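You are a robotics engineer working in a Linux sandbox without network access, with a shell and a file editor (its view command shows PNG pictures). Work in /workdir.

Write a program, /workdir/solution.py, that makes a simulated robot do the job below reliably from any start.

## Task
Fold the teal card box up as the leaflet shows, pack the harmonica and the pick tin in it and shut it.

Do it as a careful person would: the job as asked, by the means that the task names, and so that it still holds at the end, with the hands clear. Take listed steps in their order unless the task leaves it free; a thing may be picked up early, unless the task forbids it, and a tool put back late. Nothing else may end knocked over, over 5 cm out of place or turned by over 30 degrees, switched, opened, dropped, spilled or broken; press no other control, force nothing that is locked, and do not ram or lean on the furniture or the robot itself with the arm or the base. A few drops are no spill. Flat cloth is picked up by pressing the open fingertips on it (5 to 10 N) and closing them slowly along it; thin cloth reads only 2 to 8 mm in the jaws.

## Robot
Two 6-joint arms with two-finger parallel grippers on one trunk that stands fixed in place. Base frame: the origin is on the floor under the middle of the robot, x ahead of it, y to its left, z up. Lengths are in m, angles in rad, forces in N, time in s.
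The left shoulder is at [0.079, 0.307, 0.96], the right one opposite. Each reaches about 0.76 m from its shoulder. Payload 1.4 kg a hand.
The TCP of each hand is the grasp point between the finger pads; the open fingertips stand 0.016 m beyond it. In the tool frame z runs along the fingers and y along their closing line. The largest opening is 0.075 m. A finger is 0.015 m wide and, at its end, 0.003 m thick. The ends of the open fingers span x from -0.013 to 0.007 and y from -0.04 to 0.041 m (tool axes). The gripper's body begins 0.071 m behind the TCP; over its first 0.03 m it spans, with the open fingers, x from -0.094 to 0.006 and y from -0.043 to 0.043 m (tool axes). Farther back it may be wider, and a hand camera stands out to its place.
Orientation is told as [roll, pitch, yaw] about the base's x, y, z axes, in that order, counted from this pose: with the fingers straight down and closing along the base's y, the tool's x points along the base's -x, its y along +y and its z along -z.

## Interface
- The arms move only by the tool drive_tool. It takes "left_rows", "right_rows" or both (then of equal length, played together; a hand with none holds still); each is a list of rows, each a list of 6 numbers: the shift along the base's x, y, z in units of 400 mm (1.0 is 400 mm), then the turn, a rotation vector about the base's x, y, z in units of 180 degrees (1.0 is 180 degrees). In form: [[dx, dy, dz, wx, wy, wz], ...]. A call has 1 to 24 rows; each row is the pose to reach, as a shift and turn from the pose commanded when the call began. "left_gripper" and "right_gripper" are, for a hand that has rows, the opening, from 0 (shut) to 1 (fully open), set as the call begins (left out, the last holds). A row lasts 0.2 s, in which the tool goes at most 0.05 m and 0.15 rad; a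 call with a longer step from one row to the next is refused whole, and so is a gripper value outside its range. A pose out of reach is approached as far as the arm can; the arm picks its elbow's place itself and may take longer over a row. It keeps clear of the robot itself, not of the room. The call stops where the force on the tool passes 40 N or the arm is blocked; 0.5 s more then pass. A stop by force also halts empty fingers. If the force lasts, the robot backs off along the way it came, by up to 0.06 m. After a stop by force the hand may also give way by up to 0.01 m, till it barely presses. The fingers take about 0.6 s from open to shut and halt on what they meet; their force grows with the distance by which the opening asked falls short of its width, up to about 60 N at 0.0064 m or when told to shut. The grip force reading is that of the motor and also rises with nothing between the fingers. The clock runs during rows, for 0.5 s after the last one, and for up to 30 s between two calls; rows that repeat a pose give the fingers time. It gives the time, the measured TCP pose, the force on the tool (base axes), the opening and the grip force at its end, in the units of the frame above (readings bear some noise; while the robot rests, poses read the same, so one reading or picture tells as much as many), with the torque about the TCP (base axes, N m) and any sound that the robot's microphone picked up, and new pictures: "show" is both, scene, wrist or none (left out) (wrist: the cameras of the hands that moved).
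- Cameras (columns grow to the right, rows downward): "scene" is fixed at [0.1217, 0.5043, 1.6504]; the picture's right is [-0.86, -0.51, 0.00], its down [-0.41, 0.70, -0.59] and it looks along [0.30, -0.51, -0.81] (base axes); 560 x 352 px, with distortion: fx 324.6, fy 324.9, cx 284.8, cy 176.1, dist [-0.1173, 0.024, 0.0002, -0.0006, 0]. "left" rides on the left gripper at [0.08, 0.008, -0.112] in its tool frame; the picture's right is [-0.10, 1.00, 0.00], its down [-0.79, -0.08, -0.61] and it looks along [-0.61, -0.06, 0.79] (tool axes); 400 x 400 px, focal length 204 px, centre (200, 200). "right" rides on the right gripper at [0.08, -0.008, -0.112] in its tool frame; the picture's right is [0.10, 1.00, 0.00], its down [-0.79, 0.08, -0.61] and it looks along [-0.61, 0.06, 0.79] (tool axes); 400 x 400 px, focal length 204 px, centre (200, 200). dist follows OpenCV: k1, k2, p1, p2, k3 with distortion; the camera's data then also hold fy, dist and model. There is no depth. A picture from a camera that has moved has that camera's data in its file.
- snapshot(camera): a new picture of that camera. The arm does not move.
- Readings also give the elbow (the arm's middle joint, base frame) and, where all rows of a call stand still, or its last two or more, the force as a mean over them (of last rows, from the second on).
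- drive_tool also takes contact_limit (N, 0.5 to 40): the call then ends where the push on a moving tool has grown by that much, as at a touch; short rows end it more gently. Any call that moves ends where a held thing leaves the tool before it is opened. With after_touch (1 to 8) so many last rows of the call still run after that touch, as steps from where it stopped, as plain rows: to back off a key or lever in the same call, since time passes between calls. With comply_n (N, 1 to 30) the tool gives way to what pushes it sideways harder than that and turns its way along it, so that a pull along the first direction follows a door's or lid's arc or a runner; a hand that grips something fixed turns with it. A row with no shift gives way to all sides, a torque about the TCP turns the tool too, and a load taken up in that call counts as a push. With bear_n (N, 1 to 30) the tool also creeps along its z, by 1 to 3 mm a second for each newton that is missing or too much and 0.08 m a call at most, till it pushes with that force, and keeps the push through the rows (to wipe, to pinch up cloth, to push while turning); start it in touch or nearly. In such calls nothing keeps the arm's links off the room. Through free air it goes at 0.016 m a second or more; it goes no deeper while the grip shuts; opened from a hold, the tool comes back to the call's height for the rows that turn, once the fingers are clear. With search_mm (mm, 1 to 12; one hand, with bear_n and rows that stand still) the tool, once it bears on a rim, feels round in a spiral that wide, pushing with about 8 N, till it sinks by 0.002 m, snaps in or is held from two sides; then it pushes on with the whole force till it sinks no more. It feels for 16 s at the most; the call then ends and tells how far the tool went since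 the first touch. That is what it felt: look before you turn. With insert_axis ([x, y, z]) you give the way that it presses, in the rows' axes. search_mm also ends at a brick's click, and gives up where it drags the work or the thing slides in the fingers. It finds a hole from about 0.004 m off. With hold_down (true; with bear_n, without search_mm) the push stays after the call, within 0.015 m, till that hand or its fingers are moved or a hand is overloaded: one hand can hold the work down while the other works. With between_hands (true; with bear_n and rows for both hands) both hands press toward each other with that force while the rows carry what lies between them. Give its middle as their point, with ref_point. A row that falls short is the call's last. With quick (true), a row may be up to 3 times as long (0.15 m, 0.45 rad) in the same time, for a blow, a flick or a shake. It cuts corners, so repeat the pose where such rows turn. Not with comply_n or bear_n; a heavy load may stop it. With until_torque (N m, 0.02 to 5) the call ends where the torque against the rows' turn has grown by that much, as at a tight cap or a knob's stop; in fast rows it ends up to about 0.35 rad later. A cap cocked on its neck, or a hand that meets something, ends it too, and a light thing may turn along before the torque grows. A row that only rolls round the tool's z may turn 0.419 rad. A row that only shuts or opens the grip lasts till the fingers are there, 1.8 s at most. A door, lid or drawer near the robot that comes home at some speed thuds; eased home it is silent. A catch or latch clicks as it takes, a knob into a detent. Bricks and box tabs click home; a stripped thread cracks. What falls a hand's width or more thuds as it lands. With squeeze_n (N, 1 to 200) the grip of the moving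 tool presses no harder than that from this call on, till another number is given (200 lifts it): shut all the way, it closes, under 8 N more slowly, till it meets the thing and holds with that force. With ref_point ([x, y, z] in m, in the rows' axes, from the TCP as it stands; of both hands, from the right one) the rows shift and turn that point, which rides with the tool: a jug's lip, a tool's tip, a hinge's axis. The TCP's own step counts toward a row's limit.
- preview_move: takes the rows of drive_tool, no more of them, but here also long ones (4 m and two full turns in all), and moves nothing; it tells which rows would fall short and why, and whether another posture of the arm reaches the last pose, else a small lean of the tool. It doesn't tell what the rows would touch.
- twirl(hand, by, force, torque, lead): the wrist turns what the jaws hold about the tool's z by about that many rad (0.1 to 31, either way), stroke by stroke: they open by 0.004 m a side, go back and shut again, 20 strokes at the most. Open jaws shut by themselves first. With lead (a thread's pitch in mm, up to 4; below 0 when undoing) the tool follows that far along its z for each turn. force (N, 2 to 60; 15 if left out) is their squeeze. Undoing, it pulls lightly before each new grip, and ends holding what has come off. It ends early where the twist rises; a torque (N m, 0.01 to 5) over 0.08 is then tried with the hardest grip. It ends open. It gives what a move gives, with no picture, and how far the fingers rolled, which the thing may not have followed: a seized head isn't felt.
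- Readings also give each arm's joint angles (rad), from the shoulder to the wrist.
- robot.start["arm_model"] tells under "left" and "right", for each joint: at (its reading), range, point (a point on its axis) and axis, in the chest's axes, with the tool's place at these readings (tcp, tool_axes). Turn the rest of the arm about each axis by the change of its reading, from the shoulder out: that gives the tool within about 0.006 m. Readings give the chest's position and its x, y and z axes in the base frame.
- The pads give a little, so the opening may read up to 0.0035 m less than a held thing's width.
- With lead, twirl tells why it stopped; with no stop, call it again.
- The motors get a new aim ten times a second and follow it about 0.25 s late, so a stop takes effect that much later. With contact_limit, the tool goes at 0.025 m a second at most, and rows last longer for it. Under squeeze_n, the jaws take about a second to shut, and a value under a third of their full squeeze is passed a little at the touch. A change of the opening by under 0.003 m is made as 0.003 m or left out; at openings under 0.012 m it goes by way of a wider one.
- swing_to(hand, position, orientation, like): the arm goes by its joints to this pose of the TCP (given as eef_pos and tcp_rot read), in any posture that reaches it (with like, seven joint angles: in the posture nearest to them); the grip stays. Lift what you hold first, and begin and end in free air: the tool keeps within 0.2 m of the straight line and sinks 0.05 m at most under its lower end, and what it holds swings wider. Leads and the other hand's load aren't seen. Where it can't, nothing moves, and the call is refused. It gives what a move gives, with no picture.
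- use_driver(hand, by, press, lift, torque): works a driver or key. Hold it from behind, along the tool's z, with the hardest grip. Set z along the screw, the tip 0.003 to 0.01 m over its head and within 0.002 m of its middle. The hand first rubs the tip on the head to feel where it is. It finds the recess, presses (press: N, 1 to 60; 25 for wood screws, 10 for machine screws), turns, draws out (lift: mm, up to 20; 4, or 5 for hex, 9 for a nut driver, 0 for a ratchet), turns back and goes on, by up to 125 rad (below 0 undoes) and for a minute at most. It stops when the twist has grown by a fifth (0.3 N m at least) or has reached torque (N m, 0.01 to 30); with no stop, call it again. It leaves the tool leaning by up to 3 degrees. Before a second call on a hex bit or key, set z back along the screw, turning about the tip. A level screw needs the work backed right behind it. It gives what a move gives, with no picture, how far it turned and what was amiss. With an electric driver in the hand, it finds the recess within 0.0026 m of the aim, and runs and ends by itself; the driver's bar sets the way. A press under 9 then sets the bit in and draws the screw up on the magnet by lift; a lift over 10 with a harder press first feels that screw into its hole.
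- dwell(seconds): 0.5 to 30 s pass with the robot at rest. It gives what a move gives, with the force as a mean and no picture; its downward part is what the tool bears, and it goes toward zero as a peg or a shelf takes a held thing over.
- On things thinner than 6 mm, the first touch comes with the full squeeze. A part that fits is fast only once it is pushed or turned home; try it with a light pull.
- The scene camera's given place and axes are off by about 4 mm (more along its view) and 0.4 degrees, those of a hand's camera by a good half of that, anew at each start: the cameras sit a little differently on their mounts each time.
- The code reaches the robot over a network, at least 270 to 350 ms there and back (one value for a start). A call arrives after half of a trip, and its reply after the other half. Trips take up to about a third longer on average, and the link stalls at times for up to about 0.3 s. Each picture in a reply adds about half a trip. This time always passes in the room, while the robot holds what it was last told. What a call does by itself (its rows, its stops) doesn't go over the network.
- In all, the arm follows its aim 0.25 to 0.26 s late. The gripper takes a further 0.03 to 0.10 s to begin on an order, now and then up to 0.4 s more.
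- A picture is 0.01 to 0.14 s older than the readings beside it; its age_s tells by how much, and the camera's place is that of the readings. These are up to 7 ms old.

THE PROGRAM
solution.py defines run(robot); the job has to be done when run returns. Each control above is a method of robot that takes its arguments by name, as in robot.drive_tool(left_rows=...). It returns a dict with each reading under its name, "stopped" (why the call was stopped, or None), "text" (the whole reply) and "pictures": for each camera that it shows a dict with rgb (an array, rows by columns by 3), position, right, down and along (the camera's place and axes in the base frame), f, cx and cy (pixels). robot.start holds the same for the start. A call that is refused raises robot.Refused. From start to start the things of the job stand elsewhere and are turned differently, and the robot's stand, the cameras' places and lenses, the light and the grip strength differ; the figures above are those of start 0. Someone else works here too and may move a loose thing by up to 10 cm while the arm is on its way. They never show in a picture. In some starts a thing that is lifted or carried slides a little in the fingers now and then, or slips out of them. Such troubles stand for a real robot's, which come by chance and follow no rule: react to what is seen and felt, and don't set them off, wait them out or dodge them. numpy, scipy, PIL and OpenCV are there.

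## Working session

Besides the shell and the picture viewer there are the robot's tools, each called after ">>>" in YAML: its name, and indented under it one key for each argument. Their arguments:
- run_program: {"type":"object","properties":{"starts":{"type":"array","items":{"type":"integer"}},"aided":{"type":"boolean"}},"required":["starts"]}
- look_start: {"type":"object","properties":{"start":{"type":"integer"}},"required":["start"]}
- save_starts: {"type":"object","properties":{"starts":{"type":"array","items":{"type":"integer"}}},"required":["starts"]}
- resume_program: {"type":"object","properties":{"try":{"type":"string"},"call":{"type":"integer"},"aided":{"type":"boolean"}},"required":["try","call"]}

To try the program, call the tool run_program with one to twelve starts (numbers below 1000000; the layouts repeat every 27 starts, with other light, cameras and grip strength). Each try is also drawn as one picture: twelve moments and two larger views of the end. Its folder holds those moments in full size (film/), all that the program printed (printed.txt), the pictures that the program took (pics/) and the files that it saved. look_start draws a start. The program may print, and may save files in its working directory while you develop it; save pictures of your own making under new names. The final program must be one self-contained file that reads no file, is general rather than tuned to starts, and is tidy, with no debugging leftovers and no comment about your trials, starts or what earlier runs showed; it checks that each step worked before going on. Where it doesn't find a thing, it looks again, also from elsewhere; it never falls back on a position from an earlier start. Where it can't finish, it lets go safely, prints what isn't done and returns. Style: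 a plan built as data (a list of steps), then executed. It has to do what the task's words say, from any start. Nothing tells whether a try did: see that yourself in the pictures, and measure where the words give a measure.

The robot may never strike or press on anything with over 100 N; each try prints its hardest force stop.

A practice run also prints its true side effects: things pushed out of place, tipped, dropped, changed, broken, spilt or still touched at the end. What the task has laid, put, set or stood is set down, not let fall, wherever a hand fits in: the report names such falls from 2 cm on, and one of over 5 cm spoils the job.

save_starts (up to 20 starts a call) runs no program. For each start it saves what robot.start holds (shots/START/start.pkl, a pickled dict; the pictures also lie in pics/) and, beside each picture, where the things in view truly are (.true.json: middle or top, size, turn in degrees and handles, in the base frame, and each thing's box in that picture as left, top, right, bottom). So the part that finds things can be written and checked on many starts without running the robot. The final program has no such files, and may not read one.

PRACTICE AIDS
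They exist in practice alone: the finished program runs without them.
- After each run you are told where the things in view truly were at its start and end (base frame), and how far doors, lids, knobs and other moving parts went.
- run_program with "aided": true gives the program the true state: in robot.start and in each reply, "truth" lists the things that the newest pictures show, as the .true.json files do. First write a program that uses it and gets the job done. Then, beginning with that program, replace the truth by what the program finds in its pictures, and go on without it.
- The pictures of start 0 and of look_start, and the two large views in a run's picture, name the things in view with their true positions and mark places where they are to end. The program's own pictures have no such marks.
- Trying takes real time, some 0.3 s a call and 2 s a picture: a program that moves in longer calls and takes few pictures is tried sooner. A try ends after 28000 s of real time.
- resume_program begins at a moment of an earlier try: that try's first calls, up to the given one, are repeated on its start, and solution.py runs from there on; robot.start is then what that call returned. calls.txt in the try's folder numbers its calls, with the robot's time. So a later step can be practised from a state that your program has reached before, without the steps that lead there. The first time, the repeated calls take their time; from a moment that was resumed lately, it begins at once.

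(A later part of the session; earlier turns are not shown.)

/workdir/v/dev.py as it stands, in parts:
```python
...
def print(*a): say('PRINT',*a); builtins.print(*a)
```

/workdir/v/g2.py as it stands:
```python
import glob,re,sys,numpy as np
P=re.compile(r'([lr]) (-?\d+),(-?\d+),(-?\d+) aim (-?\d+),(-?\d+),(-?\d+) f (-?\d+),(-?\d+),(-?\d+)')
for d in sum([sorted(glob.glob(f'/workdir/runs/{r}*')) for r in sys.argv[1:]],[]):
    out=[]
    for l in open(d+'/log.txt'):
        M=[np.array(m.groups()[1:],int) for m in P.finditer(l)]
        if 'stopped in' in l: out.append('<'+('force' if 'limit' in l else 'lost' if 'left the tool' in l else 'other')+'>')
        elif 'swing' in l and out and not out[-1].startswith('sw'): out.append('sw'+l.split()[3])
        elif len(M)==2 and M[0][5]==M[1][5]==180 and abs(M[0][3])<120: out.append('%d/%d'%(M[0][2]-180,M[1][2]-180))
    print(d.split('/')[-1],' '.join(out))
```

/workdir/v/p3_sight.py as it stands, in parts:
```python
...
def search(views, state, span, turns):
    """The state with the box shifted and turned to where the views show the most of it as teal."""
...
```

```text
truly, parts that move: teal card box right side turns from 90 (shut) to 0 (open) degrees: -0 at the start, -0 to 146.7 on the way, 89.6 at the end; teal card box right front ear turns from 90 (shut) to 0 (open) degrees: -0 at the start, -27.9 to 147.2 on the way, 89.6 at the end; teal card box right back ear turns from 90 (shut) to 0 (open) degrees: 0 at the start, -27.9 to 149.7 on the way, 89.4 at the end; teal card box inner wall turns from 90 (shut) to 0 (open) degrees: -0 at the start, -0 to 110 on the way, 91 at the end; teal card box wall top turns from 90 (shut) to 0 (open) degrees: -0 at the start, -0 to 97.4 on the way, 88.1 at the end; teal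 card box front wall turns from 90 (shut) to 0 (open) degrees: -0 at the start, -0.1 to 92.1 on the way, 89.4 at the end; teal card box right lid wing turns from 90 (shut) to 0 (open) degrees: 0 at the start, -0.1 to 172 on the way, 92.9 at the end; teal card box back wall turns from 90 (shut) to 0 (open) degrees: -0 at the start, -0.4 to 90.5 on the way, 87.4 at the end
ALL DONE

start 230: the program ran to its end; ended at 637 s after 326 calls; force stops 0; side effects: none; picture: runs/111_start230/film.png
truly, at the start (base frame, m): teal card box middle [0.443, -0.025, 0.751], turned -62.0 degrees; harmonica middle [0.379, 0.299, 0.76], turned 38.0 degrees; teal card box inside top [0.444, -0.024, 0.753], turned -62.0 degrees; pick tin middle [0.388, -0.229, 0.759], turned -90.0 degrees; teal card box right front ear middle [0.421, -0.161, 0.751], turned to -0.0 degrees (shut 90.0, open 0.0); teal card box inner wall middle [0.325, -0.088, 0.751], turned to -0.0 degrees (shut 90.0, open 0.0); teal card box wall top middle [0.348, -0.075, 0.751], turned to -0.0 degrees (shut 90.0, open 0.0); teal card box front wall middle [0.372, -0.063, 0.751], turned to -0.0 degrees (shut 90.0, open 0.0); teal card box left front ear middle [0.318, 0.034, 0.751], turned to -0.0 degrees (shut 90.0, open 0.0); teal card box left side middle [0.391, 0.072, 0.751], turned to -0.0 degrees (shut 90.0, open 0.0); teal card box right side middle [0.494, -0.123, 0.751], turned to -0.0 degrees (shut 90.0, open 0.0); teal card box left back ear middle [0.462, 0.109, 0.751], turned to 0.0 degrees (shut 90.0, open 0.0); teal card box right back ear middle [0.565, -0.085, 0.751], turned to 0.0 degrees (shut 90.0, open 0.0); teal card box left lid wing middle [0.536, 0.136, 0.751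], turned to 0.0 degrees (shut 90.0, open 0.0); teal card box back wall middle [0.514, 0.012, 0.751], turned to -0.0 degrees (shut 90.0, open 0.0); red plug middle [0.512, -0.391, 0.757], turned 90.0 degrees
truly, at the end (base frame, m): teal card box wall top middle [0.374, -0.084, 0.799], turned to 86.1 degrees (shut 90.0, open 0.0); teal card box front wall middle [0.374, -0.087, 0.775], turned to 89.4 degrees (shut 90.0, open 0.0); teal card box inner wall middle [0.374, -0.08, 0.776], turned to 93.0 degrees (shut 90.0, open 0.0); teal card box lid flap middle [0.374, -0.075, 0.776], turned to 85.4 degrees (shut 90.0, open 0.0); teal card box lid middle [0.376, -0.023, 0.797], turned to 94.2 degrees (shut 90.0, open 0.0); teal card box back wall middle [0.377, 0.027, 0.775], turned to 87.4 degrees (shut 90.0, open 0.0); teal card box right side middle [0.462, -0.033, 0.775], turned to 89.6 degrees (shut 90.0, open 0.0); teal card box left side middle [0.289, -0.028, 0.775], turned to 89.6 degrees (shut 90.0, open 0.0); red plug middle [0.512, -0.391, 0.757], turned 90.0 degrees; box leaflet middle [0.819, 0.004, 0.883], turned -86.0 degrees; orange t-shirt middle [0.635, 0.419, 0.784], its own corners (two of the hem, then the upper outer ends) [[0.714, 0.423, 0.751], [0.644, 0.411, 0.751], [0.581, 0.514, 0.751], [0.688, 0.357, 0.751]], the middle of its top edge [0.554, 0.431, 0.76], 17% lying open; red patch lead middle [0.641, -0.412, 0.753]
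truly, parts that move: teal card box right front ear turns from 90 (shut) to 0 (open) degrees: -0 at the start, -27.2 to 148.4 on the way, 89.6 at the end; teal card box inner wall turns from 90 (shut) to 0 (open) degrees: -0 at the start, -0 to 108.3 on the way, 93 at the end; teal card box wall top turns from 90 (shut) to 0 (open) degrees: -0 at the start, -0.1 to 88.6 on the way, 86.1 at the end; teal card box front wall turns from 90 (shut) to 0 (open) degrees: -0 at the start, -0 to 91.7 on the way, 89.4 at the end; teal card box left front ear turns from 90 (shut) to 0 (open) degrees: -0 at the start, -22.7 to 149 on the way, 89.6 at the end; teal card box left side turns from 90 (shut) to 0 (open) degrees: -0 at the start, -0.1 to 144.3 on the way, 89.6 at the end; teal card box right side turns from 90 (shut) to 0 (open) degrees: -0 at the start, -0 to 145.9 on the way, 89.6 at the end; teal card box left back ear turns from 90 (shut) to 0 (open) degrees: 0 at the start, -22.6 to 148.8 on the way, 89.4 at the end
ALL DONE

start 234: the program ran to its end; ended at 679 s after 336 calls; force stops 0; side effects: none; picture: runs/111_start234/film.png
truly, at the start (base frame, m): teal card box middle [0.478, -0.102, 0.751], turned -17.0 degrees; harmonica middle [0.423, 0.246, 0.76], turned 31.0 degrees; teal card box inside top [0.478, -0.101, 0.753], turned -17.0 degrees; pick tin middle [0.425, -0.299, 0.759], turned -106.0 degrees; teal card box inner wall middle [0.44, -0.23, 0.751], turned to -0.0 degrees (shut 90.0, open 0.0); teal card box left front ear middle [0.349, -0.15, 0.751], turned to -0.0 degrees (shut 90.0, open 0.0); teal card box wall top middle [0.447, -0.205, 0.751], turned to -0.0 degrees (shut 90.0, open 0.0); teal card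 box front wall middle [0.455, -0.179, 0.751], turned to -0.0 degrees (shut 90.0, open 0.0); teal card box left side middle [0.372, -0.071, 0.751], turned to -0.0 degrees (shut 90.0, open 0.0); teal card box left back ear middle [0.395, 0.006, 0.751], turned to 0.0 degrees (shut 90.0, open 0.0); teal card box right front ear middle [0.56, -0.213, 0.751], turned to -0.0 degrees (shut 90.0, open 0.0); teal card box left lid wing middle [0.428, 0.077, 0.751], turned to 0.0 degrees (shut 90.0, open 0.0); teal card box right side middle [0.584, -0.134, 0.751], turned to -0.0 degrees (shut 90.0, open 0.0); teal card box back wall middle [0.501, -0.025, 0.751], turned to -0.0 degrees (shut 90.0, open 0.0); teal card box lid middle [0.522, 0.046, 0.751], turned to -0.0 degrees (shut 90.0, open 0.0); teal card box right back ear middle [0.606, -0.057, 0.751], turned to 0.0 degrees (shut 90.0, open 0.0)
truly, at the end (base frame, m): teal card box wall top middle [0.372, -0.082, 0.799], turned to 83.5 degrees (shut 90.0, open 0.0); teal card box front wall middle [0.372, -0.086, 0.775], turned to 89.4 degrees (shut 90.0, open 0.0); teal card box inner wall middle [0.372, -0.079, 0.776], turned to 95.6 degrees (shut 90.0, open 0.0); teal card box lid flap middle [0.372, -0.074, 0.777], turned to 85.8 degrees (shut 90.0, open 0.0); teal card box lid middle [0.373, -0.022, 0.797], turned to 93.8 degrees (shut 90.0, open 0.0); teal card box back wall middle [0.374, 0.029, 0.775], turned to 87.4 degrees (shut 90.0, open 0.0); teal card box right side middle [0.46, -0.03, 0.775], turned to 89.4 degrees (shut 90.0, open 0.0); teal card box left lid wing middle [0.292, -0.023, 0.78], turned to 92.9 degrees (shut 90.0, open 0.0); teal card box left side middle [0.286, -0.028, 0.775], turned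 to 89.4 degrees (shut 90.0, open 0.0); orange t-shirt middle [0.685, 0.319, 0.784], its own corners (two of the hem, then the upper outer ends) [[0.764, 0.323, 0.751], [0.694, 0.311, 0.751], [0.631, 0.414, 0.751], [0.738, 0.257, 0.751]], the middle of its top edge [0.604, 0.331, 0.76], 17% lying open; box leaflet middle [0.837, 0.005, 0.883], turned -87.0 degrees
truly, parts that move: teal card box inner wall turns from 90 (shut) to 0 (open) degrees: -0 at the start, -0 to 112.3 on the way, 95.6 at the end; teal card box left front ear turns from 90 (shut) to 0 (open) degrees: -0 at the start, -25.2 to 148.6 on the way, 89.6 at the end; teal card box wall top turns from 90 (shut) to 0 (open) degrees: -0 at the start, -0 to 87.2 on the way, 83.5 at the end; teal card box front wall turns from 90 (shut) to 0 (open) degrees: -0 at the start, -0.1 to 92.1 on the way, 89.4 at the end; teal card box left side turns from 90 (shut) to 0 (open) degrees: -0 at the start, -0 to 145.3 on the way, 89.4 at the end; teal card box left back ear turns from 90 (shut) to 0 (open) degrees: 0 at the start, -25.2 to 150.4 on the way, 89.5 at the end; teal card box right front ear turns from 90 (shut) to 0 (open) degrees: -0 at the start, -21.9 to 148.5 on the way, 89.6 at the end; teal card box left lid wing turns from 90 (shut) to 0 (open) degrees: 0 at the start, -0.1 to 172 on the way, 92.9 at the end
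ALL DONE

start 237: the program ran to its end; ended at 705 s after 357 calls; force stops 0; side effects: none; picture: runs/111_start237/film.png
truly, at the start (base frame, m): teal card box middle [0.447, 0.012, 0.751], turned 129.0 degrees; harmonica middle [0.423, 0.273, 0.76], turned 93.0 degrees; teal card box inside top [0.445, 0.011, 0.753], turned 129.0 degrees; pick tin middle [0.436, -0.249, 0.759], turned -126.0 degrees; red plug middle [0.512, -0.441, 0.757], turned 90.0 degrees; red plug middle [0.512, -0.483, 0.757], turned 90.0 degrees; green plug middle [0.512, -0.524, 0.757], turned 90.0 degrees; green plug middle [0.512, -0.566, 0.757], turned 90.0 degrees; teal card box left lid wing middle [0.386, -0.164, 0.751], turned to 0.0 degrees (shut 90.0, open 0.0); teal card box lid flap middle [0.271, -0.13, 0.751], turned to 0.0 degrees (shut 90.0, open 0.0); synthesizer tune knob middle [0.608, -0.646, 0.814], turned to 135.0 degrees (shut 0.0, open 270.0); teal card box lid middle [0.326, -0.086, 0.751], turned to -0.0 degrees (shut 90.0, open 0.0); teal card box right front ear middle [0.442, 0.149, 0.751], turned to -0.0 degrees (shut 90.0, open 0.0); red patch lead middle [0.641, -0.462, 0.753]; teal card box left back ear middle [0.454, -0.124, 0.751], turned to 0.0 degrees (shut 90.0, open 0.0); orange t-shirt middle [0.635, 0.369, 0.784], its own corners (two of the hem, then the upper outer ends) [[0.714, 0.373, 0.751], [0.644, 0.361, 0.751], [0.581, 0.464, 0.751], [0.688, 0.307, 0.751]], the middle of its top edge [0.554, 0.381, 0.76], 17% lying open
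truly, at the end (base frame, m): teal card box wall top middle [0.388, -0.079, 0.799], turned to 88.1 degrees (shut 90.0, open 0.0); teal card box front wall middle [0.388, -0.082, 0.775], turned to 89.4 degrees (shut 90.0, open 0.0); teal card box inner wall middle [0.388, -0.075, 0.776], turned to 91.0 degrees (shut 90.0, open 0.0); teal card box lid middle [0.387, -0.018, 0.796], turned to 95.3 degrees (shut 90.0, open 0.0); teal card box back wall middle [0.386, 0.032, 0.775], turned to 87.5 degrees (shut 90.0, open 0.0); teal card box right side middle [0.474, -0.024, 0.775], turned to 90.1 degrees (shut 90.0, open 0.0); teal card box left side middle [0.301, -0.027, 0.775], turned to 89.7 degrees (shut 90.0, open 0.0); box leaflet middle [0.76, -0.069, 0.883], turned -103.0 degrees; orange t-shirt middle [0.635, 0.369, 0.784], its own corners (two of the hem, then the upper outer ends) [[0.714, 0.373, 0.751], [0.644, 0.361, 0.751], [0.581, 0.464, 0.751], [0.688, 0.307, 0.751]], the middle of its top edge [0.554, 0.381, 0.76], 17% lying open
truly, parts that move: teal card box left lid wing turns from 90 (shut) to 0 (open) degrees: 0 at the start, 0 to 172 on the way, 92.5 at the end; teal card box lid flap turns from 90 (shut) to 0 (open) degrees: 0 at the start, 0 to 117.1 on the way, 84.3 at the end; synthesizer tune knob turns from 0 (shut) to 270 (open) degrees: 135 at the start, 135 to 135 on the way, 135 at the end; teal card box lid turns from 90 (shut) to 0 (open) degrees: -0 at the start, -1 to 95.3 on the way, 95.3 at the end; teal card box right front ear turns from 90 (shut) to 0 (open) degrees: -0 at the start, -21.9 to 143.4 on the way, 89.6 at the end; teal card box left back ear turns from 90 (shut) to 0 (open) degrees: 0 at the start, -16.7 to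 148.7 on the way, 89.5 at the end; teal card box right side turns from 90 (shut) to 0 (open) degrees: -0 at the start, -0.1 to 144 on the way, 90.1 at the end; teal card box front wall turns from 90 (shut) to 0 (open) degrees: -0 at the start, -0 to 92.8 on the way, 89.4 at the end
ALL DONE

start 240: the program ran to its end; ended at 677 s after 323 calls; force stops 0; side effects: none; picture: runs/111_start240/film.png
truly, at the start (base frame, m): teal card box middle [0.477, -0.08, 0.751], turned -2.0 degrees; harmonica middle [0.427, 0.28, 0.76], turned -36.0 degrees; teal card box inside top [0.477, -0.078, 0.753], turned -2.0 degrees; pick tin middle [0.435, -0.279, 0.759], turned -88.0 degrees; teal card box left lid wing middle [0.384, 0.081, 0.751], turned to 0.0 degrees (shut 90.0, open 0.0); teal card box left front ear middle [0.364, -0.158, 0.751], turned to -0.0 degrees (shut 90.0, open 0.0); teal card box left back ear middle [0.37, 0.004, 0.751], turned to 0.0 degrees (shut 90.0, open 0.0); teal card box left side middle [0.367, -0.076, 0.751], turned to -0.0 degrees (shut 90.0, open 0.0); teal card box inner wall middle [0.472, -0.213, 0.751], turned to -0.0 degrees (shut 90.0, open 0.0); teal card box wall top middle [0.473, -0.187, 0.751], turned to -0.0 degrees (shut 90.0, open 0.0); teal card box front wall middle [0.474, -0.16, 0.751], turned to -0.0 degrees (shut 90.0, open 0.0); teal card box lid middle [0.483, 0.075, 0.751], turned to -0.0 degrees (shut 90.0, open 0.0); teal card box lid flap middle [0.485, 0.146, 0.751], turned to 0.0 degrees (shut 90.0, open 0.0); teal card box back wall middle [0.48, 0.0, 0.751], turned to -0.0 degrees (shut 90.0, open 0.0); teal card box right lid wing middle [0.582, 0.074, 0.751], turned to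 0.0 degrees (shut 90.0, open 0.0); teal card box right front ear middle [0.584, -0.166, 0.751], turned to -0.0 degrees (shut 90.0, open 0.0)
truly, at the end (base frame, m): teal card box wall top middle [0.384, -0.086, 0.799], turned to 82.6 degrees (shut 90.0, open 0.0); teal card box front wall middle [0.384, -0.09, 0.775], turned to 89.4 degrees (shut 90.0, open 0.0); teal card box inner wall middle [0.384, -0.082, 0.776], turned to 96.5 degrees (shut 90.0, open 0.0); teal card box lid flap middle [0.384, -0.078, 0.777], turned to 85.8 degrees (shut 90.0, open 0.0); teal card box lid middle [0.386, -0.026, 0.797], turned to 93.8 degrees (shut 90.0, open 0.0); teal card box back wall middle [0.387, 0.025, 0.775], turned to 87.4 degrees (shut 90.0, open 0.0); teal card box right side middle [0.472, -0.035, 0.775], turned to 89.4 degrees (shut 90.0, open 0.0); teal card box left side middle [0.299, -0.031, 0.775], turned to 89.4 degrees (shut 90.0, open 0.0); orange t-shirt middle [0.685, 0.369, 0.784], its own corners (two of the hem, then the upper outer ends) [[0.764, 0.373, 0.751], [0.694, 0.361, 0.751], [0.631, 0.464, 0.751], [0.738, 0.307, 0.751]], the middle of its top edge [0.604, 0.381, 0.76], 17% lying open; box leaflet middle [0.818, -0.119, 0.883], turned -99.0 degrees
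truly, parts that move: teal card box left lid wing turns from 90 (shut) to 0 (open) degrees: 0 at the start, -0.1 to 172 on the way, 92.7 at the end; teal card box left front ear turns from 90 (shut) to 0 (open) degrees: -0 at the start, -24.7 to 147.7 on the way, 89.6 at the end; teal card box left back ear turns from 90 (shut) to 0 (open) degrees: 0 at the start, -24.6 to 150.3 on the way, 89.5 at the end; teal card box left side turns from 90 (shut) to 0 (open) degrees: -0 at the start, -0.1 to 145 on the way, 89.4 at the end; teal card box inner wall turns from 90 (shut) to 0 (open) degrees: -0 at the start, -0 to 109.2 on the way, 96.5 at the end; teal card box wall top turns from 90 (shut) to 0 (open) degrees: -0 at the start, -0 to 85.7 on the way, 82.6 at the end; teal card box front wall turns from 90 (shut) to 0 (open) degrees: -0 at the start, -0.4 to 92.1 on the way, 89.4 at the end; teal card box lid turns from 90 (shut) to 0 (open) degrees: -0 at the start, -1.2 to 93.8 on the way, 93.8 at the end
ALL DONE

start 187: the program ran to its end; ended at 727 s after 372 calls; force stops 0; side effects: none; picture: runs/111_start187/film.png
truly, at the start (base frame, m): teal card box middle [0.503, 0.124, 0.751], turned -54.0 degrees; harmonica middle [0.54, 0.378, 0.76], turned -34.0 degrees; teal card box inside top [0.504, 0.125, 0.753], turned -54.0 degrees; pick tin middle [0.543, -0.181, 0.759], turned -54.0 degrees; teal card box left front ear middle [0.371, 0.165, 0.751], turned to -0.0 degrees (shut 90.0, open 0.0); teal card box left side middle [0.438, 0.213, 0.751], turned to -0.0 degrees (shut 90.0, open 0.0); teal card box inner wall middle [0.394, 0.046, 0.751], turned to -0.0 degrees (shut 90.0, open 0.0); teal card box wall top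 middle [0.416, 0.061, 0.751], turned to -0.0 degrees (shut 90.0, open 0.0); teal card box front wall middle [0.438, 0.077, 0.751], turned to -0.0 degrees (shut 90.0, open 0.0); teal card box left back ear middle [0.503, 0.26, 0.751], turned to 0.0 degrees (shut 90.0, open 0.0); teal card box right front ear middle [0.5, -0.014, 0.751], turned to -0.0 degrees (shut 90.0, open 0.0); teal card box back wall middle [0.568, 0.171, 0.751], turned to -0.0 degrees (shut 90.0, open 0.0); green plug middle [0.612, -0.424, 0.757], turned 90.0 degrees; green plug middle [0.612, -0.466, 0.757], turned 90.0 degrees; red plug middle [0.612, -0.383, 0.757], turned 90.0 degrees; teal card box right side middle [0.567, 0.035, 0.751], turned to -0.0 degrees (shut 90.0, open 0.0)
truly, at the end (base frame, m): teal card box wall top middle [0.374, -0.083, 0.799], turned to 85.2 degrees (shut 90.0, open 0.0); teal card box front wall middle [0.374, -0.086, 0.775], turned to 89.4 degrees (shut 90.0, open 0.0); teal card box inner wall middle [0.374, -0.079, 0.776], turned to 93.9 degrees (shut 90.0, open 0.0); teal card box lid flap middle [0.373, -0.074, 0.777], turned to 85.7 degrees (shut 90.0, open 0.0); teal card box lid middle [0.372, -0.022, 0.797], turned to 93.9 degrees (shut 90.0, open 0.0); teal card box back wall middle [0.371, 0.029, 0.775], turned to 87.4 degrees (shut 90.0, open 0.0); teal card box right side middle [0.459, -0.027, 0.775], turned to 89.4 degrees (shut 90.0, open 0.0); teal card box left side middle [0.286, -0.031, 0.775], turned to 89.4 degrees (shut 90.0, open 0.0); red plug middle [0.612, -0.341, 0.757], turned 90.0 degrees; red plug middle [0.612, -0.383, 0.757], turned 90.0 degrees; box leaflet middle [0.856, 0.13, 0.883], turned -95.0 degrees; green plug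 middle [0.612, -0.424, 0.757], turned 90.0 degrees
truly, parts that move: teal card box left front ear turns from 90 (shut) to 0 (open) degrees: -0 at the start, -24.5 to 148.9 on the way, 89.6 at the end; teal card box left side turns from 90 (shut) to 0 (open) degrees: -0 at the start, -0.1 to 145 on the way, 89.4 at the end; teal card box inner wall turns from 90 (shut) to 0 (open) degrees: -0 at the start, -0 to 110.6 on the way, 93.9 at the end; teal card box wall top turns from 90 (shut) to 0 (open) degrees: -0 at the start, -0.1 to 93 on the way, 85.2 at the end; teal card box front wall turns from 90 (shut) to 0 (open) degrees: -0 at the start, -0 to 91.8 on the way, 89.4 at the end; teal card box left back ear turns from 90 (shut) to 0 (open) degrees: 0 at the start, -24.4 to 149.8 on the way, 89.4 at the end; teal card box right front ear turns from 90 (shut) to 0 (open) degrees: -0 at the start, -22.3 to 148.5 on the way, 89.6 at the end; teal card box back wall turns from 90 (shut) to 0 (open) degrees: -0 at the start, -0.3 to 90.5 on the way, 87.4 at the end
pack the harmonica: stopped in row 4 (left hand): the held thing left the tool; the commanded pose is now the measured one
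pack the harmonica: the fingers missed the harmonica
ALL DONE
```

```bash
cd /workdir; python3 - <<'E'
import glob,re
for d in sorted(glob.glob('runs/111_*')):
    L=open(d+'/log.txt').read(); 
    steps=re.findall(r'== \[\d+\] (.*?) \(real',L)
    rep={s:steps.count(s) for s in set(steps) if steps.count(s)>1 and s not in('lay the blank in place',) and not (s=='fold the ears in' and steps.count(s)==2)}
    S=L[L.index('shut the lid'):]
    a=re.findall(r'spy \((\d+),(-?\d+),(-?[\d.]+)\).*? l=(\d+) lf=(-?\d+)',S)
    seq=[f'{l}/{f}' for x,y,t,l,f in a][2:13]
    print(d[-3:],' '.join(seq),'dY',int(a[-1][1])-int(a[0][1]),rep)
E
grep -h "stopped in\|REFUSED\|PRINT" runs/111_*/log.txt | grep -v "ALL DONE" | cut -c1-190; python3 v/g2.py 111 | cut -c1-250
```

```text
187 66/98 66/101 70/108 77/110 83/93 93/87 94/86 94/86 94/86 94/86 94/86 dY -1 {'pack the harmonica': 3}
216 59/96 59/98 66/102 79/96 82/93 93/87 94/86 94/86 94/86 94/86 94/86 dY -1 {}
218 65/95 65/98 72/102 82/94 83/93 94/86 94/86 94/86 94/86 94/86 94/86 dY -1 {}
220 63/97 62/100 71/102 81/99 82/93 93/87 94/86 94/86 94/86 94/86 94/86 dY -3 {}
222 57/88 66/98 71/108 78/109 82/93 94/86 94/86 94/86 94/86 94/86 94/86 dY -1 {}
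224 61/98 61/100 69/103 81/96 82/93 93/87 94/86 94/86 94/86 94/86 94/86 dY 0 {}
225 63/93 63/94 63/94 72/98 82/93 84/93 93/87 94/86 94/86 94/86 94/86 dY -2 {}
227 67/97 67/100 67/104 72/112 79/114 82/93 94/86 94/85 94/85 94/85 94/85 dY -2 {'lock the inner wall': 3}
230 63/94 64/96 72/98 82/93 83/93 94/86 94/85 94/85 94/85 94/85 94/85 dY -2 {}
234 62/96 62/98 70/104 80/102 81/93 92/87 94/86 94/86 94/86 94/86 94/86 dY -2 {}
237 58/86 67/93 67/98 72/104 80/104 83/93 94/86 95/85 95/84 95/84 95/84 dY -1 {}
240 61/98 68/101 80/94 81/93 93/87 94/86 94/86 94/86 94/86 94/86 dY -3 {}
#195 401s r 24,-39,10 aim 21,-38,13 f 0,0,-4 w21.0 |  stopped in row 3 (right hand): the held thing left the tool; the commanded pose is now the measured one
#269 559s l -376,192,57 aim -23,13,64 f 0,0,0 w0.0 |  stopped in row 4 (left hand): the held thing left the tool; the commanded pose is now the measured one
PRINT pack the harmonica: stopped in row 4 (left hand): the held thing left the tool; the commanded pose is now the measured one
PRINT pack the harmonica: the fingers missed the harmonica
#126 238s l -78,-90,25 aim -75,-87,22 f 0,0,0 w5.3 |  stopped in row 2 (right hand): the force on the tool passed its limit at 40 N (the readings are from after the stop); the commanded pose
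#192 402s r 27,-42,7 aim 21,-38,13 f 0,0,-4 w21.3 |  stopped in row 3 (right hand): the held thing left the tool; the commanded pose is now the measured one
#179 385s r 22,-38,11 aim 21,-38,13 f 0,0,-4 w20.8 |  stopped in row 3 (right hand): the held thing left the tool; the commanded pose is now the measured one
#186 390s r 23,-39,14 aim 21,-38,13 f 0,0,-4 w19.8 |  stopped in row 3 (right hand): the held thing left the tool; the commanded pose is now the measured one
#123 244s l -70,82,22 aim -71,22,22 f 0,0,0 w5.0 |  stopped in row 6 (right hand): the force on the tool passed its limit at 40 N (the readings are from after the stop); the commanded pose i
#207 428s r 24,-39,11 aim 21,-38,13 f 0,0,-4 w21.2 |  stopped in row 3 (right hand): the held thing left the tool; the commanded pose is now the measured one
111_start187 -2/-3 swl 1/1 1/1 1/1 2/0 1/1 0/-2 0/-2 -6/-2 0/-2 -6/-2 -6/-1 <lost> 2/-1 swl 1/-3 -2/-1 -3/-1 -2/0 <lost> <lost> -3/-1 swl -4/0 -2/0 1/-1 1/0 -3/-1
111_start216 2/-3 2/0 1/1 -1/-2 -5/-3 <force> -3/-7 swl -3/-3 -4/-2 -5/0 <lost> 2/0 swl 1/-2 -3/0 -2/-1 -1/1 -4/0 1/-1 1/0 -2/-1
111_start218 -2/-3 swl 2/-1 3/0 2/-2 -4/-4 -4/-5 -3/-3 -1/-3 -2/-2 -4/0 <lost> 2/0 swl 0/-4 -2/-1 -1/-1 1/0 -3/-1 2/-3 1/2 -4/-2
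111_start220 -1/-2 swl 2/0 2/-4 1/1 2/0 1/-2 -1/-1 -5/-2 1/-2 -1/-3 -3/-1 <lost> 1/-4 swl 3/-4 -2/0 -2/-1 1/1 -3/0 1/-2 1/-1 -2/-2
111_start222 -5/-4 swl -2/1 3/-5 1/-1 3/3 0/-2 -2/-3 -4/-2 2/-2 -3/-2 -4/3 3/0 0/-2 -1/-1 -3/-1 3/1 -3/0 2/-1 -1/0 -2/-1
111_start224 -3/-3 swl 0/1 0/-2 1/1 2/-2 -5/-3 <force> -5/-8 swl 0/-3 -2/-3 -3/1 1/-3 0/-2 -2/-2 -2/-2 3/1 -1/1 -1/-1 3/0 -2/-1
111_start225 -3/-2 swl 2/1 4/1 2/0 2/1 0/-3 -2/-4 -5/-3 2/-3 -4/-3 -4/-2 2/0 0/-4 -2/0 -2/-1 1/1 -3/0 0/-2 1/0 -3/-1
111_start227 -2/-4 swl 1/2 2/-3 2/-2 1/1 -1/-3 -1/-2 -3/-2 -2/-2 -5/-2 -5/1 -5/-1 2/0 -4/-2 2/0 2/-4 -3/-1 -3/-1 -1/2 -4/0 1/-2 1/1 -4/-3
111_start230 3/-2 swl 2/2 2/1 2/2 0/-3 -1/-3 -2/-3 1/-2 -5/-2 -2/1 2/-3 1/-4 -3/-3 -3/-2 -2/1 -5/0 -1/-3 1/0 -3/-3
111_start234 -5/-2 swl -1/1 1/0 1/1 1/1 2/-1 -1/-2 -5/-2 2/-2 -4/-2 -5/1 2/-3 1/-3 -2/-1 -1/-1 1/-1 -1/0 0/-2 1/-2 -2/-1
111_start237 -1/-2 swl 1/2 2/-5 1/1 2/-4 2/-2 1/-5 1/2 -2/-2 -5/-4 -3/-3 -3/-1 -1/-2 -5/0 <lost> 2/-1 swl 1/-3 -1/0 -2/-3 2/1 -3/1 0/-1 0/2 -1/-2
111_start240 -5/-1 swl 1/1 2/1 3/1 1/1 3/-2 -1/-1 -4/-3 3/-1 -4/-1 -4/1 3/-1 2/-3 -2/-2 -1/0 -2/1 -4/0 1/-1 1/0 -2/-1
```

```bash
cd /workdir; python3 - <<'E'
import glob,re
for d in sorted(glob.glob('runs/111_*')):
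    L=open(d+'/log.txt').read()
    S=L[L.index('shut the lid'):]
    a=[(re.search(r' l=(\d+)',l),re.search(r' lf=(-?\d+)',l)) for l in S.split('\n') if 'spy' in l]
    print(d[-3:],' '.join(f"{l[1] if l else '-'}/{f[1] if f else '-'}" for l,f in a[4:13]))
E
grep -B5 -A3 "passed its limit" runs/111_start216/log.txt runs/111_start224/log.txt -h | cut -c1-150; grep -A28 -m1 "lock the inner" runs/111_start227/log.txt | cut -c1-150
```

```text
187 44/- 46/- 46/- 49/79 58/86 66/98 66/101 70/108 77/110
216 45/- 46/- 46/- 49/74 53/84 59/96 59/98 66/102 79/96
218 45/- 45/- 45/- 51/79 58/86 65/95 65/98 72/102 82/94
220 44/- 45/- 45/- 50/77 55/86 63/97 62/100 71/102 81/99
222 43/- 44/- 44/- 49/76 55/85 57/88 66/98 71/108 78/109
224 46/- 46/- 46/- 50/74 54/84 61/98 61/100 69/103 81/96
225 46/- 46/- 46/- 51/72 56/82 63/93 63/94 63/94 72/98
227 45/- 46/- 46/- 53/77 62/84 67/97 67/100 67/104 72/112
230 46/- 46/- 46/- 50/75 56/83 63/94 64/96 72/98 82/93
234 45/- 45/- 45/- 48/76 54/86 62/96 62/98 70/104 80/102
237 45/- 45/- 46/- 50/78 57/84 58/86 67/93 67/98 72/104
240 44/- 45/- 45/- 49/75 53/87 61/98 68/101 80/94 81/93
   TRUE (418,-11,266.0) rs=85 ls=85 rfe=-10 lfe=-9 rbe=-10 lbe=-9  
   err (1.3,4.4,0.0) [1.0s] share 1.00
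== [123] fold the ears in (real 451s)
#124 232s r 53,-16,-1 aim 50,-16,0 f 0,0,-14 w0.0 | 
#125 236s l -94,-88,25 aim -95,-89,22 f 0,0,0 w45.5 | 
#126 238s l -78,-90,25 aim -75,-87,22 f 0,0,0 w5.3 |  stopped in row 2 (right hand): the force on the tool passed its limit at 40 N (the readings are 
#127 239s l -77,-89,24 aim -75,-87,22 f 0,0,0 w4.9 | r 53,-16,-1 aim 50,-16,0 f 0,0,-14 w0.0 | 
#128 244s l -69,-21,22 aim -71,-22,22 f 0,0,0 w5.3 | 
#129 247s l -69,-23,22 aim -71,-22,22 f 0,0,0 w2.1 | 
--
#118 232s l -66,-21,21 aim -71,-22,22 f 0,0,0 w1.9 | 
#119 235s l -55,-51,22 aim -53,-52,22 f 0,0,0 w11.2 | 
#120 237s l -55,-52,77 aim -53,-52,80 f 0,0,0 w30.1 | 
#121 240s l -89,90,25 aim -90,89,22 f 0,0,0 w45.0 | 
#122 242s l -89,89,24 aim -90,89,22 f 0,0,0 w6.2 | 
#123 244s l -70,82,22 aim -71,22,22 f 0,0,0 w5.0 |  stopped in row 6 (right hand): the force on the tool passed its limit at 40 N (the readings are fr
#124 249s l -67,24,24 aim -71,22,22 f 0,0,0 w5.0 | r 51,-17,-1 aim 50,-16,0 f 0,0,-14 w0.0 | 
#125 253s l -69,24,24 aim -71,22,22 f 0,0,0 w1.9 | 
#126 256s l -49,54,22 aim -53,52,22 f 0,0,0 w10.9 | 
== [172] lock the inner wall (real 699s)
#173 361s l -36,21,1 aim -32,20,0 f 0,0,-18 w0.0 | r 21,-167,92 aim 21,-168,95 f 0,0,0 w0.0 | 
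#174 363s r 21,-89,82 aim 21,-88,80 f 0,0,0 w54.3 | 
#175 367s r 23,-25,55 aim 21,-14,50 f 0,0,-4 w54.3 | 
#176 369s r 33,-35,24 aim 21,-14,50 f 0,0,-13 w54.6 | 
#177 372s r 23,-66,83 aim 21,-67,86 f 0,0,0 w54.6 | 
#178 373s r 24,-92,117 aim 21,-92,120 f 0,0,0 w54.6 | 
#179 375s l -33,21,78 aim -32,20,80 f 0,0,0 w0.0 | 
#180 378s l -87,59,175 aim -90,61,180 f 0,0,0 w0.0 | r 91,2,179 aim 90,-1,180 f 0,0,0 w0.0 | 
   TRUE (414,4,-89.0) rs=87 ls=84 rfe=85 lfe=84 rbe=82 lbe=84 fw=51 wt=51 iw=24  
   err (-1.5,-2.9,-0.6) ls+5 rfe+5 lfe+6 rbe+5 lbe+4 fw+39 wt+36 iw+68 [1.4s] share 0.85
== [182] lock the inner wall (real 739s)
#183 383s l -130,-30,109 aim -130,-30,110 f 0,0,0 w0.0 | 
#184 385s r 18,-49,50 aim 21,-53,26 f 0,0,0 w34.2 | 
#185 387s r 13,-50,51 aim 21,-53,26 f 0,0,0 w2.1 | 
#186 388s r 13,-50,51 aim 21,-53,26 f 0,0,0 w2.1 | 
#187 391s r 21,-56,28 aim 21,-53,26 f 0,0,0 w75.0 | 
#188 392s r 21,-55,85 aim 21,-53,90 f 0,0,0 w75.0 | 
#189 396s l -88,60,182 aim -90,61,180 f 0,0,0 w0.0 | r 91,-0,180 aim 90,-1,180 f 0,0,0 w0.0 | 
   TRUE (461,14,-87.0) rs=87 ls=84 rfe=84 lfe=83 rbe=82 lbe=84 fw=37 wt=50 iw=23  
   err (-2.6,-3.5,-0.5) lfe+7 rbe+3 lbe+3 iw-5 [3.5s] share 0.96
#192 404s l -55,-0,1 aim -54,-0,0 f 0,0,-5 w0.0 | r 55,-1,1 aim 54,0,0 f 0,0,-5 w0.0 | 
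#193 406s l -56,15,2 aim -54,-0,0 f 0,0,-5 w0.0 | r 51,16,2 aim 54,0,0 f 0,0,-5 w0.0 | 
#194 407s l -57,20,1 aim -54,-0,0 f 0,0,-5 w0.0 | r 53,20,2 aim 54,0,0 f 0,0,-5 w0.0 | 
#195 408s l -58,18,77 aim -57,20,80 f 0,0,0 w0.0 | r 54,19,76 aim 53,20,80 f 0,0,0 w0.0 | 
#196 412s l -90,58,176 aim -90,60,180 f 0,0,0 w0.0 | r 91,2,178 aim 90,0,180 f 0,0,0 w0.0 | 
   TRUE (438,6,-88.0) rs=80 ls=81 rfe=83 lfe=83 rbe=81 lbe=84 fw=39 wt=50 iw=23  
   err (-2.8,-2.0,-0.8) lfe+5 wt+4 iw-6 [2.2s] share 0.97
== [198] lock the inner wall (real 798s)
```

```bash
cd /workdir; sed -n 60,108p v/p2_card.py; sed -n 1,215p v/p3_sight.py
```

```text
    return state[SLOT['front wall']] > np.radians(80)


def panel_frames(state):
    """The turn and shift of each panel from its place in the flat blank."""
    rots, shifts = [turn([0, 0, state[2]])], [vec([state[0], state[1], TABLE + THICKNESS / 2])]
    for name in NAMES[1:]:
        panel = PANELS[name]
        parent, crease = NAMES.index(panel.parent), vec([*panel.crease, 0]) / 1000
        local = turn(vec([*panel.axis, 0]) * state[SLOT[name]])
        rots.append(rots[parent] @ local)
        shifts.append(shifts[parent] + rots[parent] @ (crease - local @ crease))
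    return vec(rots), vec(shifts)


def placed(frames, points, owners):
    return np.einsum('nij,nj->ni', frames[0][owners], points) + frames[1][owners]


def sample_edges():
    """Points along all panels' outlines, their outward normals, their panels, and the panels' bounds."""
    points, normals, owners, bounds = [], [], [], []
    for index, name in enumerate(NAMES):
        outline, lines = vec(PANELS[name].outline) / 1000, []
        for a, b in zip(outline, np.roll(outline, -1, 0)):
            normal = unit([b[1] - a[1], a[0] - b[0]])
            lines.append([*normal, normal @ a])
            for x, y in np.linspace(a, b, max(1, int(norm(b - a) / 0.004)) + 2)[1:-1]:
                if name == 'inner wall' and normal[1] < -0.99:
                    y = -0.1574 if 0.032 < abs(x) < 0.064 else -0.1544  # the two tabs
                points.append([x, y, 0])
                normals.append([*normal, 0])
                owners.append(index)
        bounds.append(vec(lines))
    return vec(points), vec(normals), np.array(owners), bounds


EDGE, EDGE_NORMAL, EDGE_OWNER, BOUNDS = sample_edges()


def cast(frames, origin, rays):
    """The distance along each ray to each panel, infinite where it misses."""
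    distances = np.full((len(rays), len(NAMES)), np.inf)
    for index, (rot, shift, bounds) in enumerate(zip(*frames, BOUNDS)):
        start, local = (origin - shift) @ rot, rays @ rot
        length = -start[2] / np.where(abs(local[:, 2]) < 1e-9, 1e-9, local[:, 2])
        inside = ((start[:2] + local[:, :2] * length[:, None]) @ bounds[:, :2].T < bounds[:, 2] + 3e-4).all(1)
        distances[inside & (length > 0), index] = length[inside & (length > 0)]
    return distances


# ---------------------------------------------------------------- pictures

def cuboid(xs, ys, zs):
    return vec([(x, y, z) for x in xs for y in ys for z in zs]) / 1000


def hand_hulls(width):
    """Convex pieces that cover a gripper, in its tool axes."""
    half = width * 500
    hulls = [cuboid((-90, 6), (-41, 41), (-71, -100)), cuboid((-75, -12), (-31, 31), (-105, -250))]
    for sign in (1, -1):
        cuts = [cuboid((back, 6), (sign * half, sign * (half + thick)), (z,))
                for back, thick, z in ((-10, 3, 16), (-24, 9, -15), (-45, 21, -48), (-85, 23, -71))]
        hulls += [np.r_[a, b] for a, b in zip(cuts, cuts[1:])]
        hulls.append(cuboid((-85, 6), (0, sign * (half + 23)), (-71, -80)))
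    return hulls


CAMERA_HULLS = [cuboid((68, 92), (-20, 20), (-124, -100)),
                np.r_[cuboid((70, 78), (-12, 12), (-118, -110)), cuboid((-14, -12), (-5, 5), (-140, -130))]]
Camera = namedtuple('Camera', 'place axes')


def sample(image, pixels):
    return map_coordinates(image, [pixels[..., 1] - 0.5, pixels[..., 0] - 0.5], order=1, cval=np.nan)


class View:
    """A picture, where it was taken from, and which of its pixels the robot hides."""

    def __init__(self, name, picture, reading):
        self.name, self.picture, self.reading = name, picture, reading
        axes = np.c_[picture['right'], picture['down'], picture['along']]
        self.given = self.camera = Camera(vec(picture['position']), Rotation.from_matrix(axes).as_matrix())
        self.rgb = rgb = picture['rgb'].astype('f4')
        teal = (rgb[..., 1:].mean(-1) - rgb[..., 0]) / (rgb.mean(-1) + 20)
        self.teal = cv2.GaussianBlur(teal, (0, 0), 0.6)
        self.light = cv2.GaussianBlur(np.log(rgb[..., 1:].mean(-1) + 8), (0, 0), 0.6)
        self.hidden = np.maximum(*[self.arm_mask(hand) for hand in HANDS]).astype('f4')

    def arm_mask(self, hand):
        pose, own = read_pose(self.reading, hand), hand == self.name
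        hulls = hand_hulls(self.reading[hand + '_width']) + ([] if own else CAMERA_HULLS)
        hulls = [hull @ pose.rot.T + pose.point for hull in hulls]
        if not own:
            joints = [pose.point + pose.rot @ [-0.044, 0, -0.24], vec(self.reading[hand + '_elbow']),
                      vec([0.07, -0.3 * SIDE[hand], 0.93])]
            link = cuboid(*[(-45, 45)] * 3)
            hulls += [np.r_[a + link, b + link] for a, b in zip(joints, joints[1:])]
        mask = np.zeros(self.teal.shape, 'u1')
        for hull in hulls:
            depth = (hull - self.given.place) @ self.given.axes[:, 2] - 0.01
            front, behind = hull[depth >= 0], hull[depth < 0]
            share = depth[depth >= 0, None] / (depth[depth >= 0, None] - depth[depth < 0])
            cut = front[:, None] + (behind - front[:, None]) * share[..., None]
            if len(front):
                pixels = np.clip(self.project(np.r_[front, cut.reshape(-1, 3)], self.given), -8000, 8000)
                cv2.fillConvexPoly(mask, cv2.convexHull(np.round(pixels).astype(np.int32)), 1)
        margin = 9 if own else 5 if self.name == 'scene' else 19
        return cv2.dilate(mask, np.ones((margin, margin), 'u1'))

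    def project(self, points, camera=None):
        camera, picture = camera or self.camera, self.picture
        local = (points - camera.place) @ camera.axes
        plane = local[..., :2] / np.maximum(local[..., 2:], 1e-3)
        if 'dist' in picture:
            k1, k2, _, _, k3 = picture['dist']
            square = np.minimum((plane ** 2).sum(-1, keepdims=True), 2)
            plane = plane * (1 + k1 * square + k2 * square ** 2 + k3 * square ** 3)
        return plane * [picture['f'], picture.get('fy', picture['f'])] + [picture['cx'], picture['cy']]

    def at(self, image, pixels):
        """An image's values at pixels; NaN outside it and where the robot is in the way."""
        return np.where(sample(self.hidden, pixels) == 0, sample(image, pixels), np.nan)

    def nudged(self, change):
        """The camera shifted by change[:3] and turned by change[3:], a hand's about its fingertips."""
        place, axes = self.camera
        centre, rot = place + axes[:, 2] * self.lever(), turn(change[3:])
        return Camera(centre + rot @ (place - centre) + change[:3], rot @ axes)

    def lever(self):
        return 0 if self.name == 'scene' else 0.14


# ---------------------------------------------------------------- finding the box

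TEAL = 0.2  # a pixel that is more teal than this shows card
FAINT = 0.4  # what an edge of card against card counts for, beside one against the table
Edges = namedtuple('Edges', 'points owners pixels normals against_card')


def search(views, state, span, turns):
    """The state with the box shifted and turned to where the views show the most of it as teal."""
    grid, rim = 0.005, 56
    inner = (EDGE - 0.004 * EDGE_NORMAL)[::3]
    points = placed(panel_frames(np.r_[0, 0, 0, state[3:]]), inner, EDGE_OWNER[::3])
    levels = np.round((points[:, 2] - TABLE) / 0.008).astype(int)
    reach = int(span / grid)
    cells = np.mgrid[-reach - rim:reach + rim + 1, -reach - rim:reach + rim + 1].transpose(1, 2, 0)
    maps = {}
    for level in set(levels):
        plane = np.dstack([state[:2] + cells * grid, np.full(cells.shape[:2], TABLE + level * 0.008)])
        maps[level] = sum(np.nan_to_num(np.clip((view.at(view.teal, view.project(plane)) - TEAL) * 12, -1.5, 1))
                          for view in views).astype('f4')
    best, size = (-np.inf, state), 2 * reach + 1
    for yaw in state[2] + np.radians(turns):
        corners = np.round(points @ turn([0, 0, yaw])[:2].T / grid).astype(int) + rim
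        score = sum(maps[level][i:i + size, j:j + size] for level, (i, j) in zip(levels, corners))
        if score.max() > best[0]:
            shift = (vec(np.unravel_index(score.argmax(), score.shape)) - reach) * grid
            best = score.max(), np.r_[state[:2] + shift, yaw, state[3:]]
    return best[1]


def visible_edges(state, view, camera):
    """The edge samples that should show in a view."""
    frames = rots, _ = panel_frames(state)
    outward, face = np.einsum('nij,nj->ni', rots[EDGE_OWNER], EDGE_NORMAL), rots[EDGE_OWNER, :, 2]
    sight = placed(frames, EDGE, EDGE_OWNER) - camera.place
    distance, rays = norm(sight), unit(sight)
    facing = (rays * face).sum(1)
    local = EDGE - np.outer(np.sign(facing), [0, 0, THICKNESS / 2])
    points, tangent = placed(frames, local, EDGE_OWNER), np.cross(face, outward)
    pixels = view.project(points, camera)
    normals = unit((view.project(points + tangent / 1000, camera) - pixels)[:, ::-1] * [1, -1])
    normals *= np.sign(((view.project(points + outward / 1000, camera) - pixels) * normals).sum(1))[:, None]
    inside = (pixels > 3).all(1) & (pixels < vec(view.teal.shape[::-1]) - 3).all(1)
    k = np.flatnonzero(inside & (sample(view.hidden, pixels) == 0) & (abs(facing) > 0.12))
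    aside = unit(np.cross(tangent[k], rays[k]))
    aside *= np.sign((aside * outward[k]).sum(1))[:, None] / view.picture['f']
    within, near, far = [cast(frames, camera.place, rays[k] + aside * pixel) for pixel in (-1, 1.5, 3)]
    beyond = np.minimum(near, far)
    within[np.arange(len(k)), EDGE_OWNER[k]] = beyond[np.arange(len(k)), EDGE_OWNER[k]] = np.inf
    gap = beyond.min(1) - distance[k]
    flush = (abs((rots[beyond.argmin(1), :, 2] * face[k]).sum(1)) > 0.93) & (gap < 0.012)
    keep = (within.min(1) > distance[k] - 0.0015) & ~flush & (gap > -0.012)
    k = k[keep]
    return Edges(local[k], EDGE_OWNER[k], pixels[k], normals[k], np.isfinite(gap[keep]))


def match(view, edges, reach):
    """How far along its normal each edge sample finds an edge in the picture, and how clearly."""
    steps = np.arange(-reach - 1, reach + 1.01, 0.25)
    pixels = edges.pixels[:, None] + edges.normals[:, None] * steps[:, None]
    teal, light = view.at(view.teal, pixels), sample(view.light, pixels)
    border = (teal[:, :-8] - teal[:, 8:]) / 0.3 * (teal[:, :-8] > 0.15)
    shade = abs(light[:, :-8] - light[:, 8:]) / 0.25 * (np.minimum(teal[:, :-8], teal[:, 8:]) > TEAL)
    strength = np.nan_to_num(np.where(edges.against_card[:, None], np.fmax(border, shade), border))
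    steps = steps[4:-4]
    best = (strength * np.exp(-0.5 * (steps / (1.2 * reach)) ** 2)).argmax(1)
    weight = np.clip((strength[np.arange(len(best)), best] - 0.3) / 0.4, 0, 1) * (best > 0) * (best < len(steps) - 1)
    return steps[best], weight


Fit = namedtuple('Fit', 'state cameras information merit share doubtful')


def fit(views, state, spread, camera_spread, reaches):
    """Fits the box's state and the views' cameras to the edges in the pictures.

    The spreads tell how far each may be off. The result weighs the edge samples found against those
    missed, gives the share of the outline that was found, and names the panels that fit badly.
    """
    size = len(state)
    prior = np.r_[state, np.zeros(6 * len(views))]
    stiffness = np.r_[spread, np.tile(np.repeat(camera_spread, 3), len(views))] ** -2.0
    guess = prior.copy()
    for reach in reaches:
        parts = []
        nearby = [panel_frames(guess[:size] + change) for change in np.r_[np.zeros((1, size)), np.eye(size) * 1e-5]]
        for index, view in enumerate(views):
            first = size + 6 * index
            change = guess[first:first + 6]
            camera = view.nudged(change)
            edges = visible_edges(guess[:size], view, camera)
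            offsets, weights = match(view, edges, reach)
            points = [placed(frames, edges.points, edges.owners) for frames in nearby]
            moved = ([view.project(p, camera) for p in points[1:]]
                     + [view.project(points[0], view.nudged(change + e)) for e in np.eye(6) * 1e-5])
            jacobian = np.zeros((len(offsets), len(guess)))
            jacobian[:, np.r_[:size, first:first + 6]] = ((vec(moved) - edges.pixels) * edges.normals).sum(2).T / 1e-5
            parts.append((offsets, weights, jacobian, edges.owners, edges.against_card))
        offsets, weights, jacobian, owners, faint = [np.concatenate(part) for part in zip(*parts)]
        weights = weights * np.where(faint, 0.5, 1)
        step = np.zeros(len(guess))
        for scale in np.geomspace(reach, max(0.6, reach / 5), 7):
            robust = weights / (1 + ((offsets - jacobian @ step) / scale) ** 2) / max(1.5, scale) ** 2
            information = jacobian.T @ (jacobian * robust[:, None]) + np.diag(stiffness)
            step = np.linalg.solve(information, jacobian.T @ (robust * offsets) - (guess - prior) * stiffness)
        guess = guess + step
    in_place = (weights > 0) & (abs(offsets - jacobian @ step) < 1.5)
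    cameras = [view.nudged(change) for view, change in zip(views, guess[size:].reshape(-1, 6))]
    seen, found = [np.bincount(chosen, minlength=len(NAMES)) for chosen in (owners, owners[in_place])]
    doubtful = [name for index, name in enumerate(NAMES) if index and 3 * found[index] < 2 * seen[index] - 10]
    merit = np.where(in_place, np.where(faint, FAINT, 1), np.where(faint, -0.25, -2)).sum()
    return Fit(guess[:size], cameras, information, merit, in_place[~faint].sum() / max((~faint).sum(), 80), doubtful)


def fit_camera(view, state, rough):
    """Fits one view's camera to the flat blank; if that is only roughly known, finds it in the view first."""
    if rough:
        state = search([view], state, 0.04, range(-9, 10, 3))
    return fit([view], state, np.full(len(state), 1e-6), (0.012, 0.06), (12, 8, 5, 3, 2)[not rough:])


def misplaced_pixels(view, camera, state):
    """The number of pixels that are teal outside the box's silhouette, or not teal inside it."""
    silhouette = np.zeros(view.teal.shape, 'u1')
    for rot, shift, panel in zip(*panel_frames(state), PANELS.values()):
        corners = view.project(vec(panel.outline) / 1000 @ rot[:, :2].T + shift, camera)
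        cv2.fillConvexPoly(silhouette, np.clip(corners, -8000, 8000).astype(np.int32), 1)
    differs = (silhouette != (view.teal > TEAL)) & (view.hidden == 0)
```

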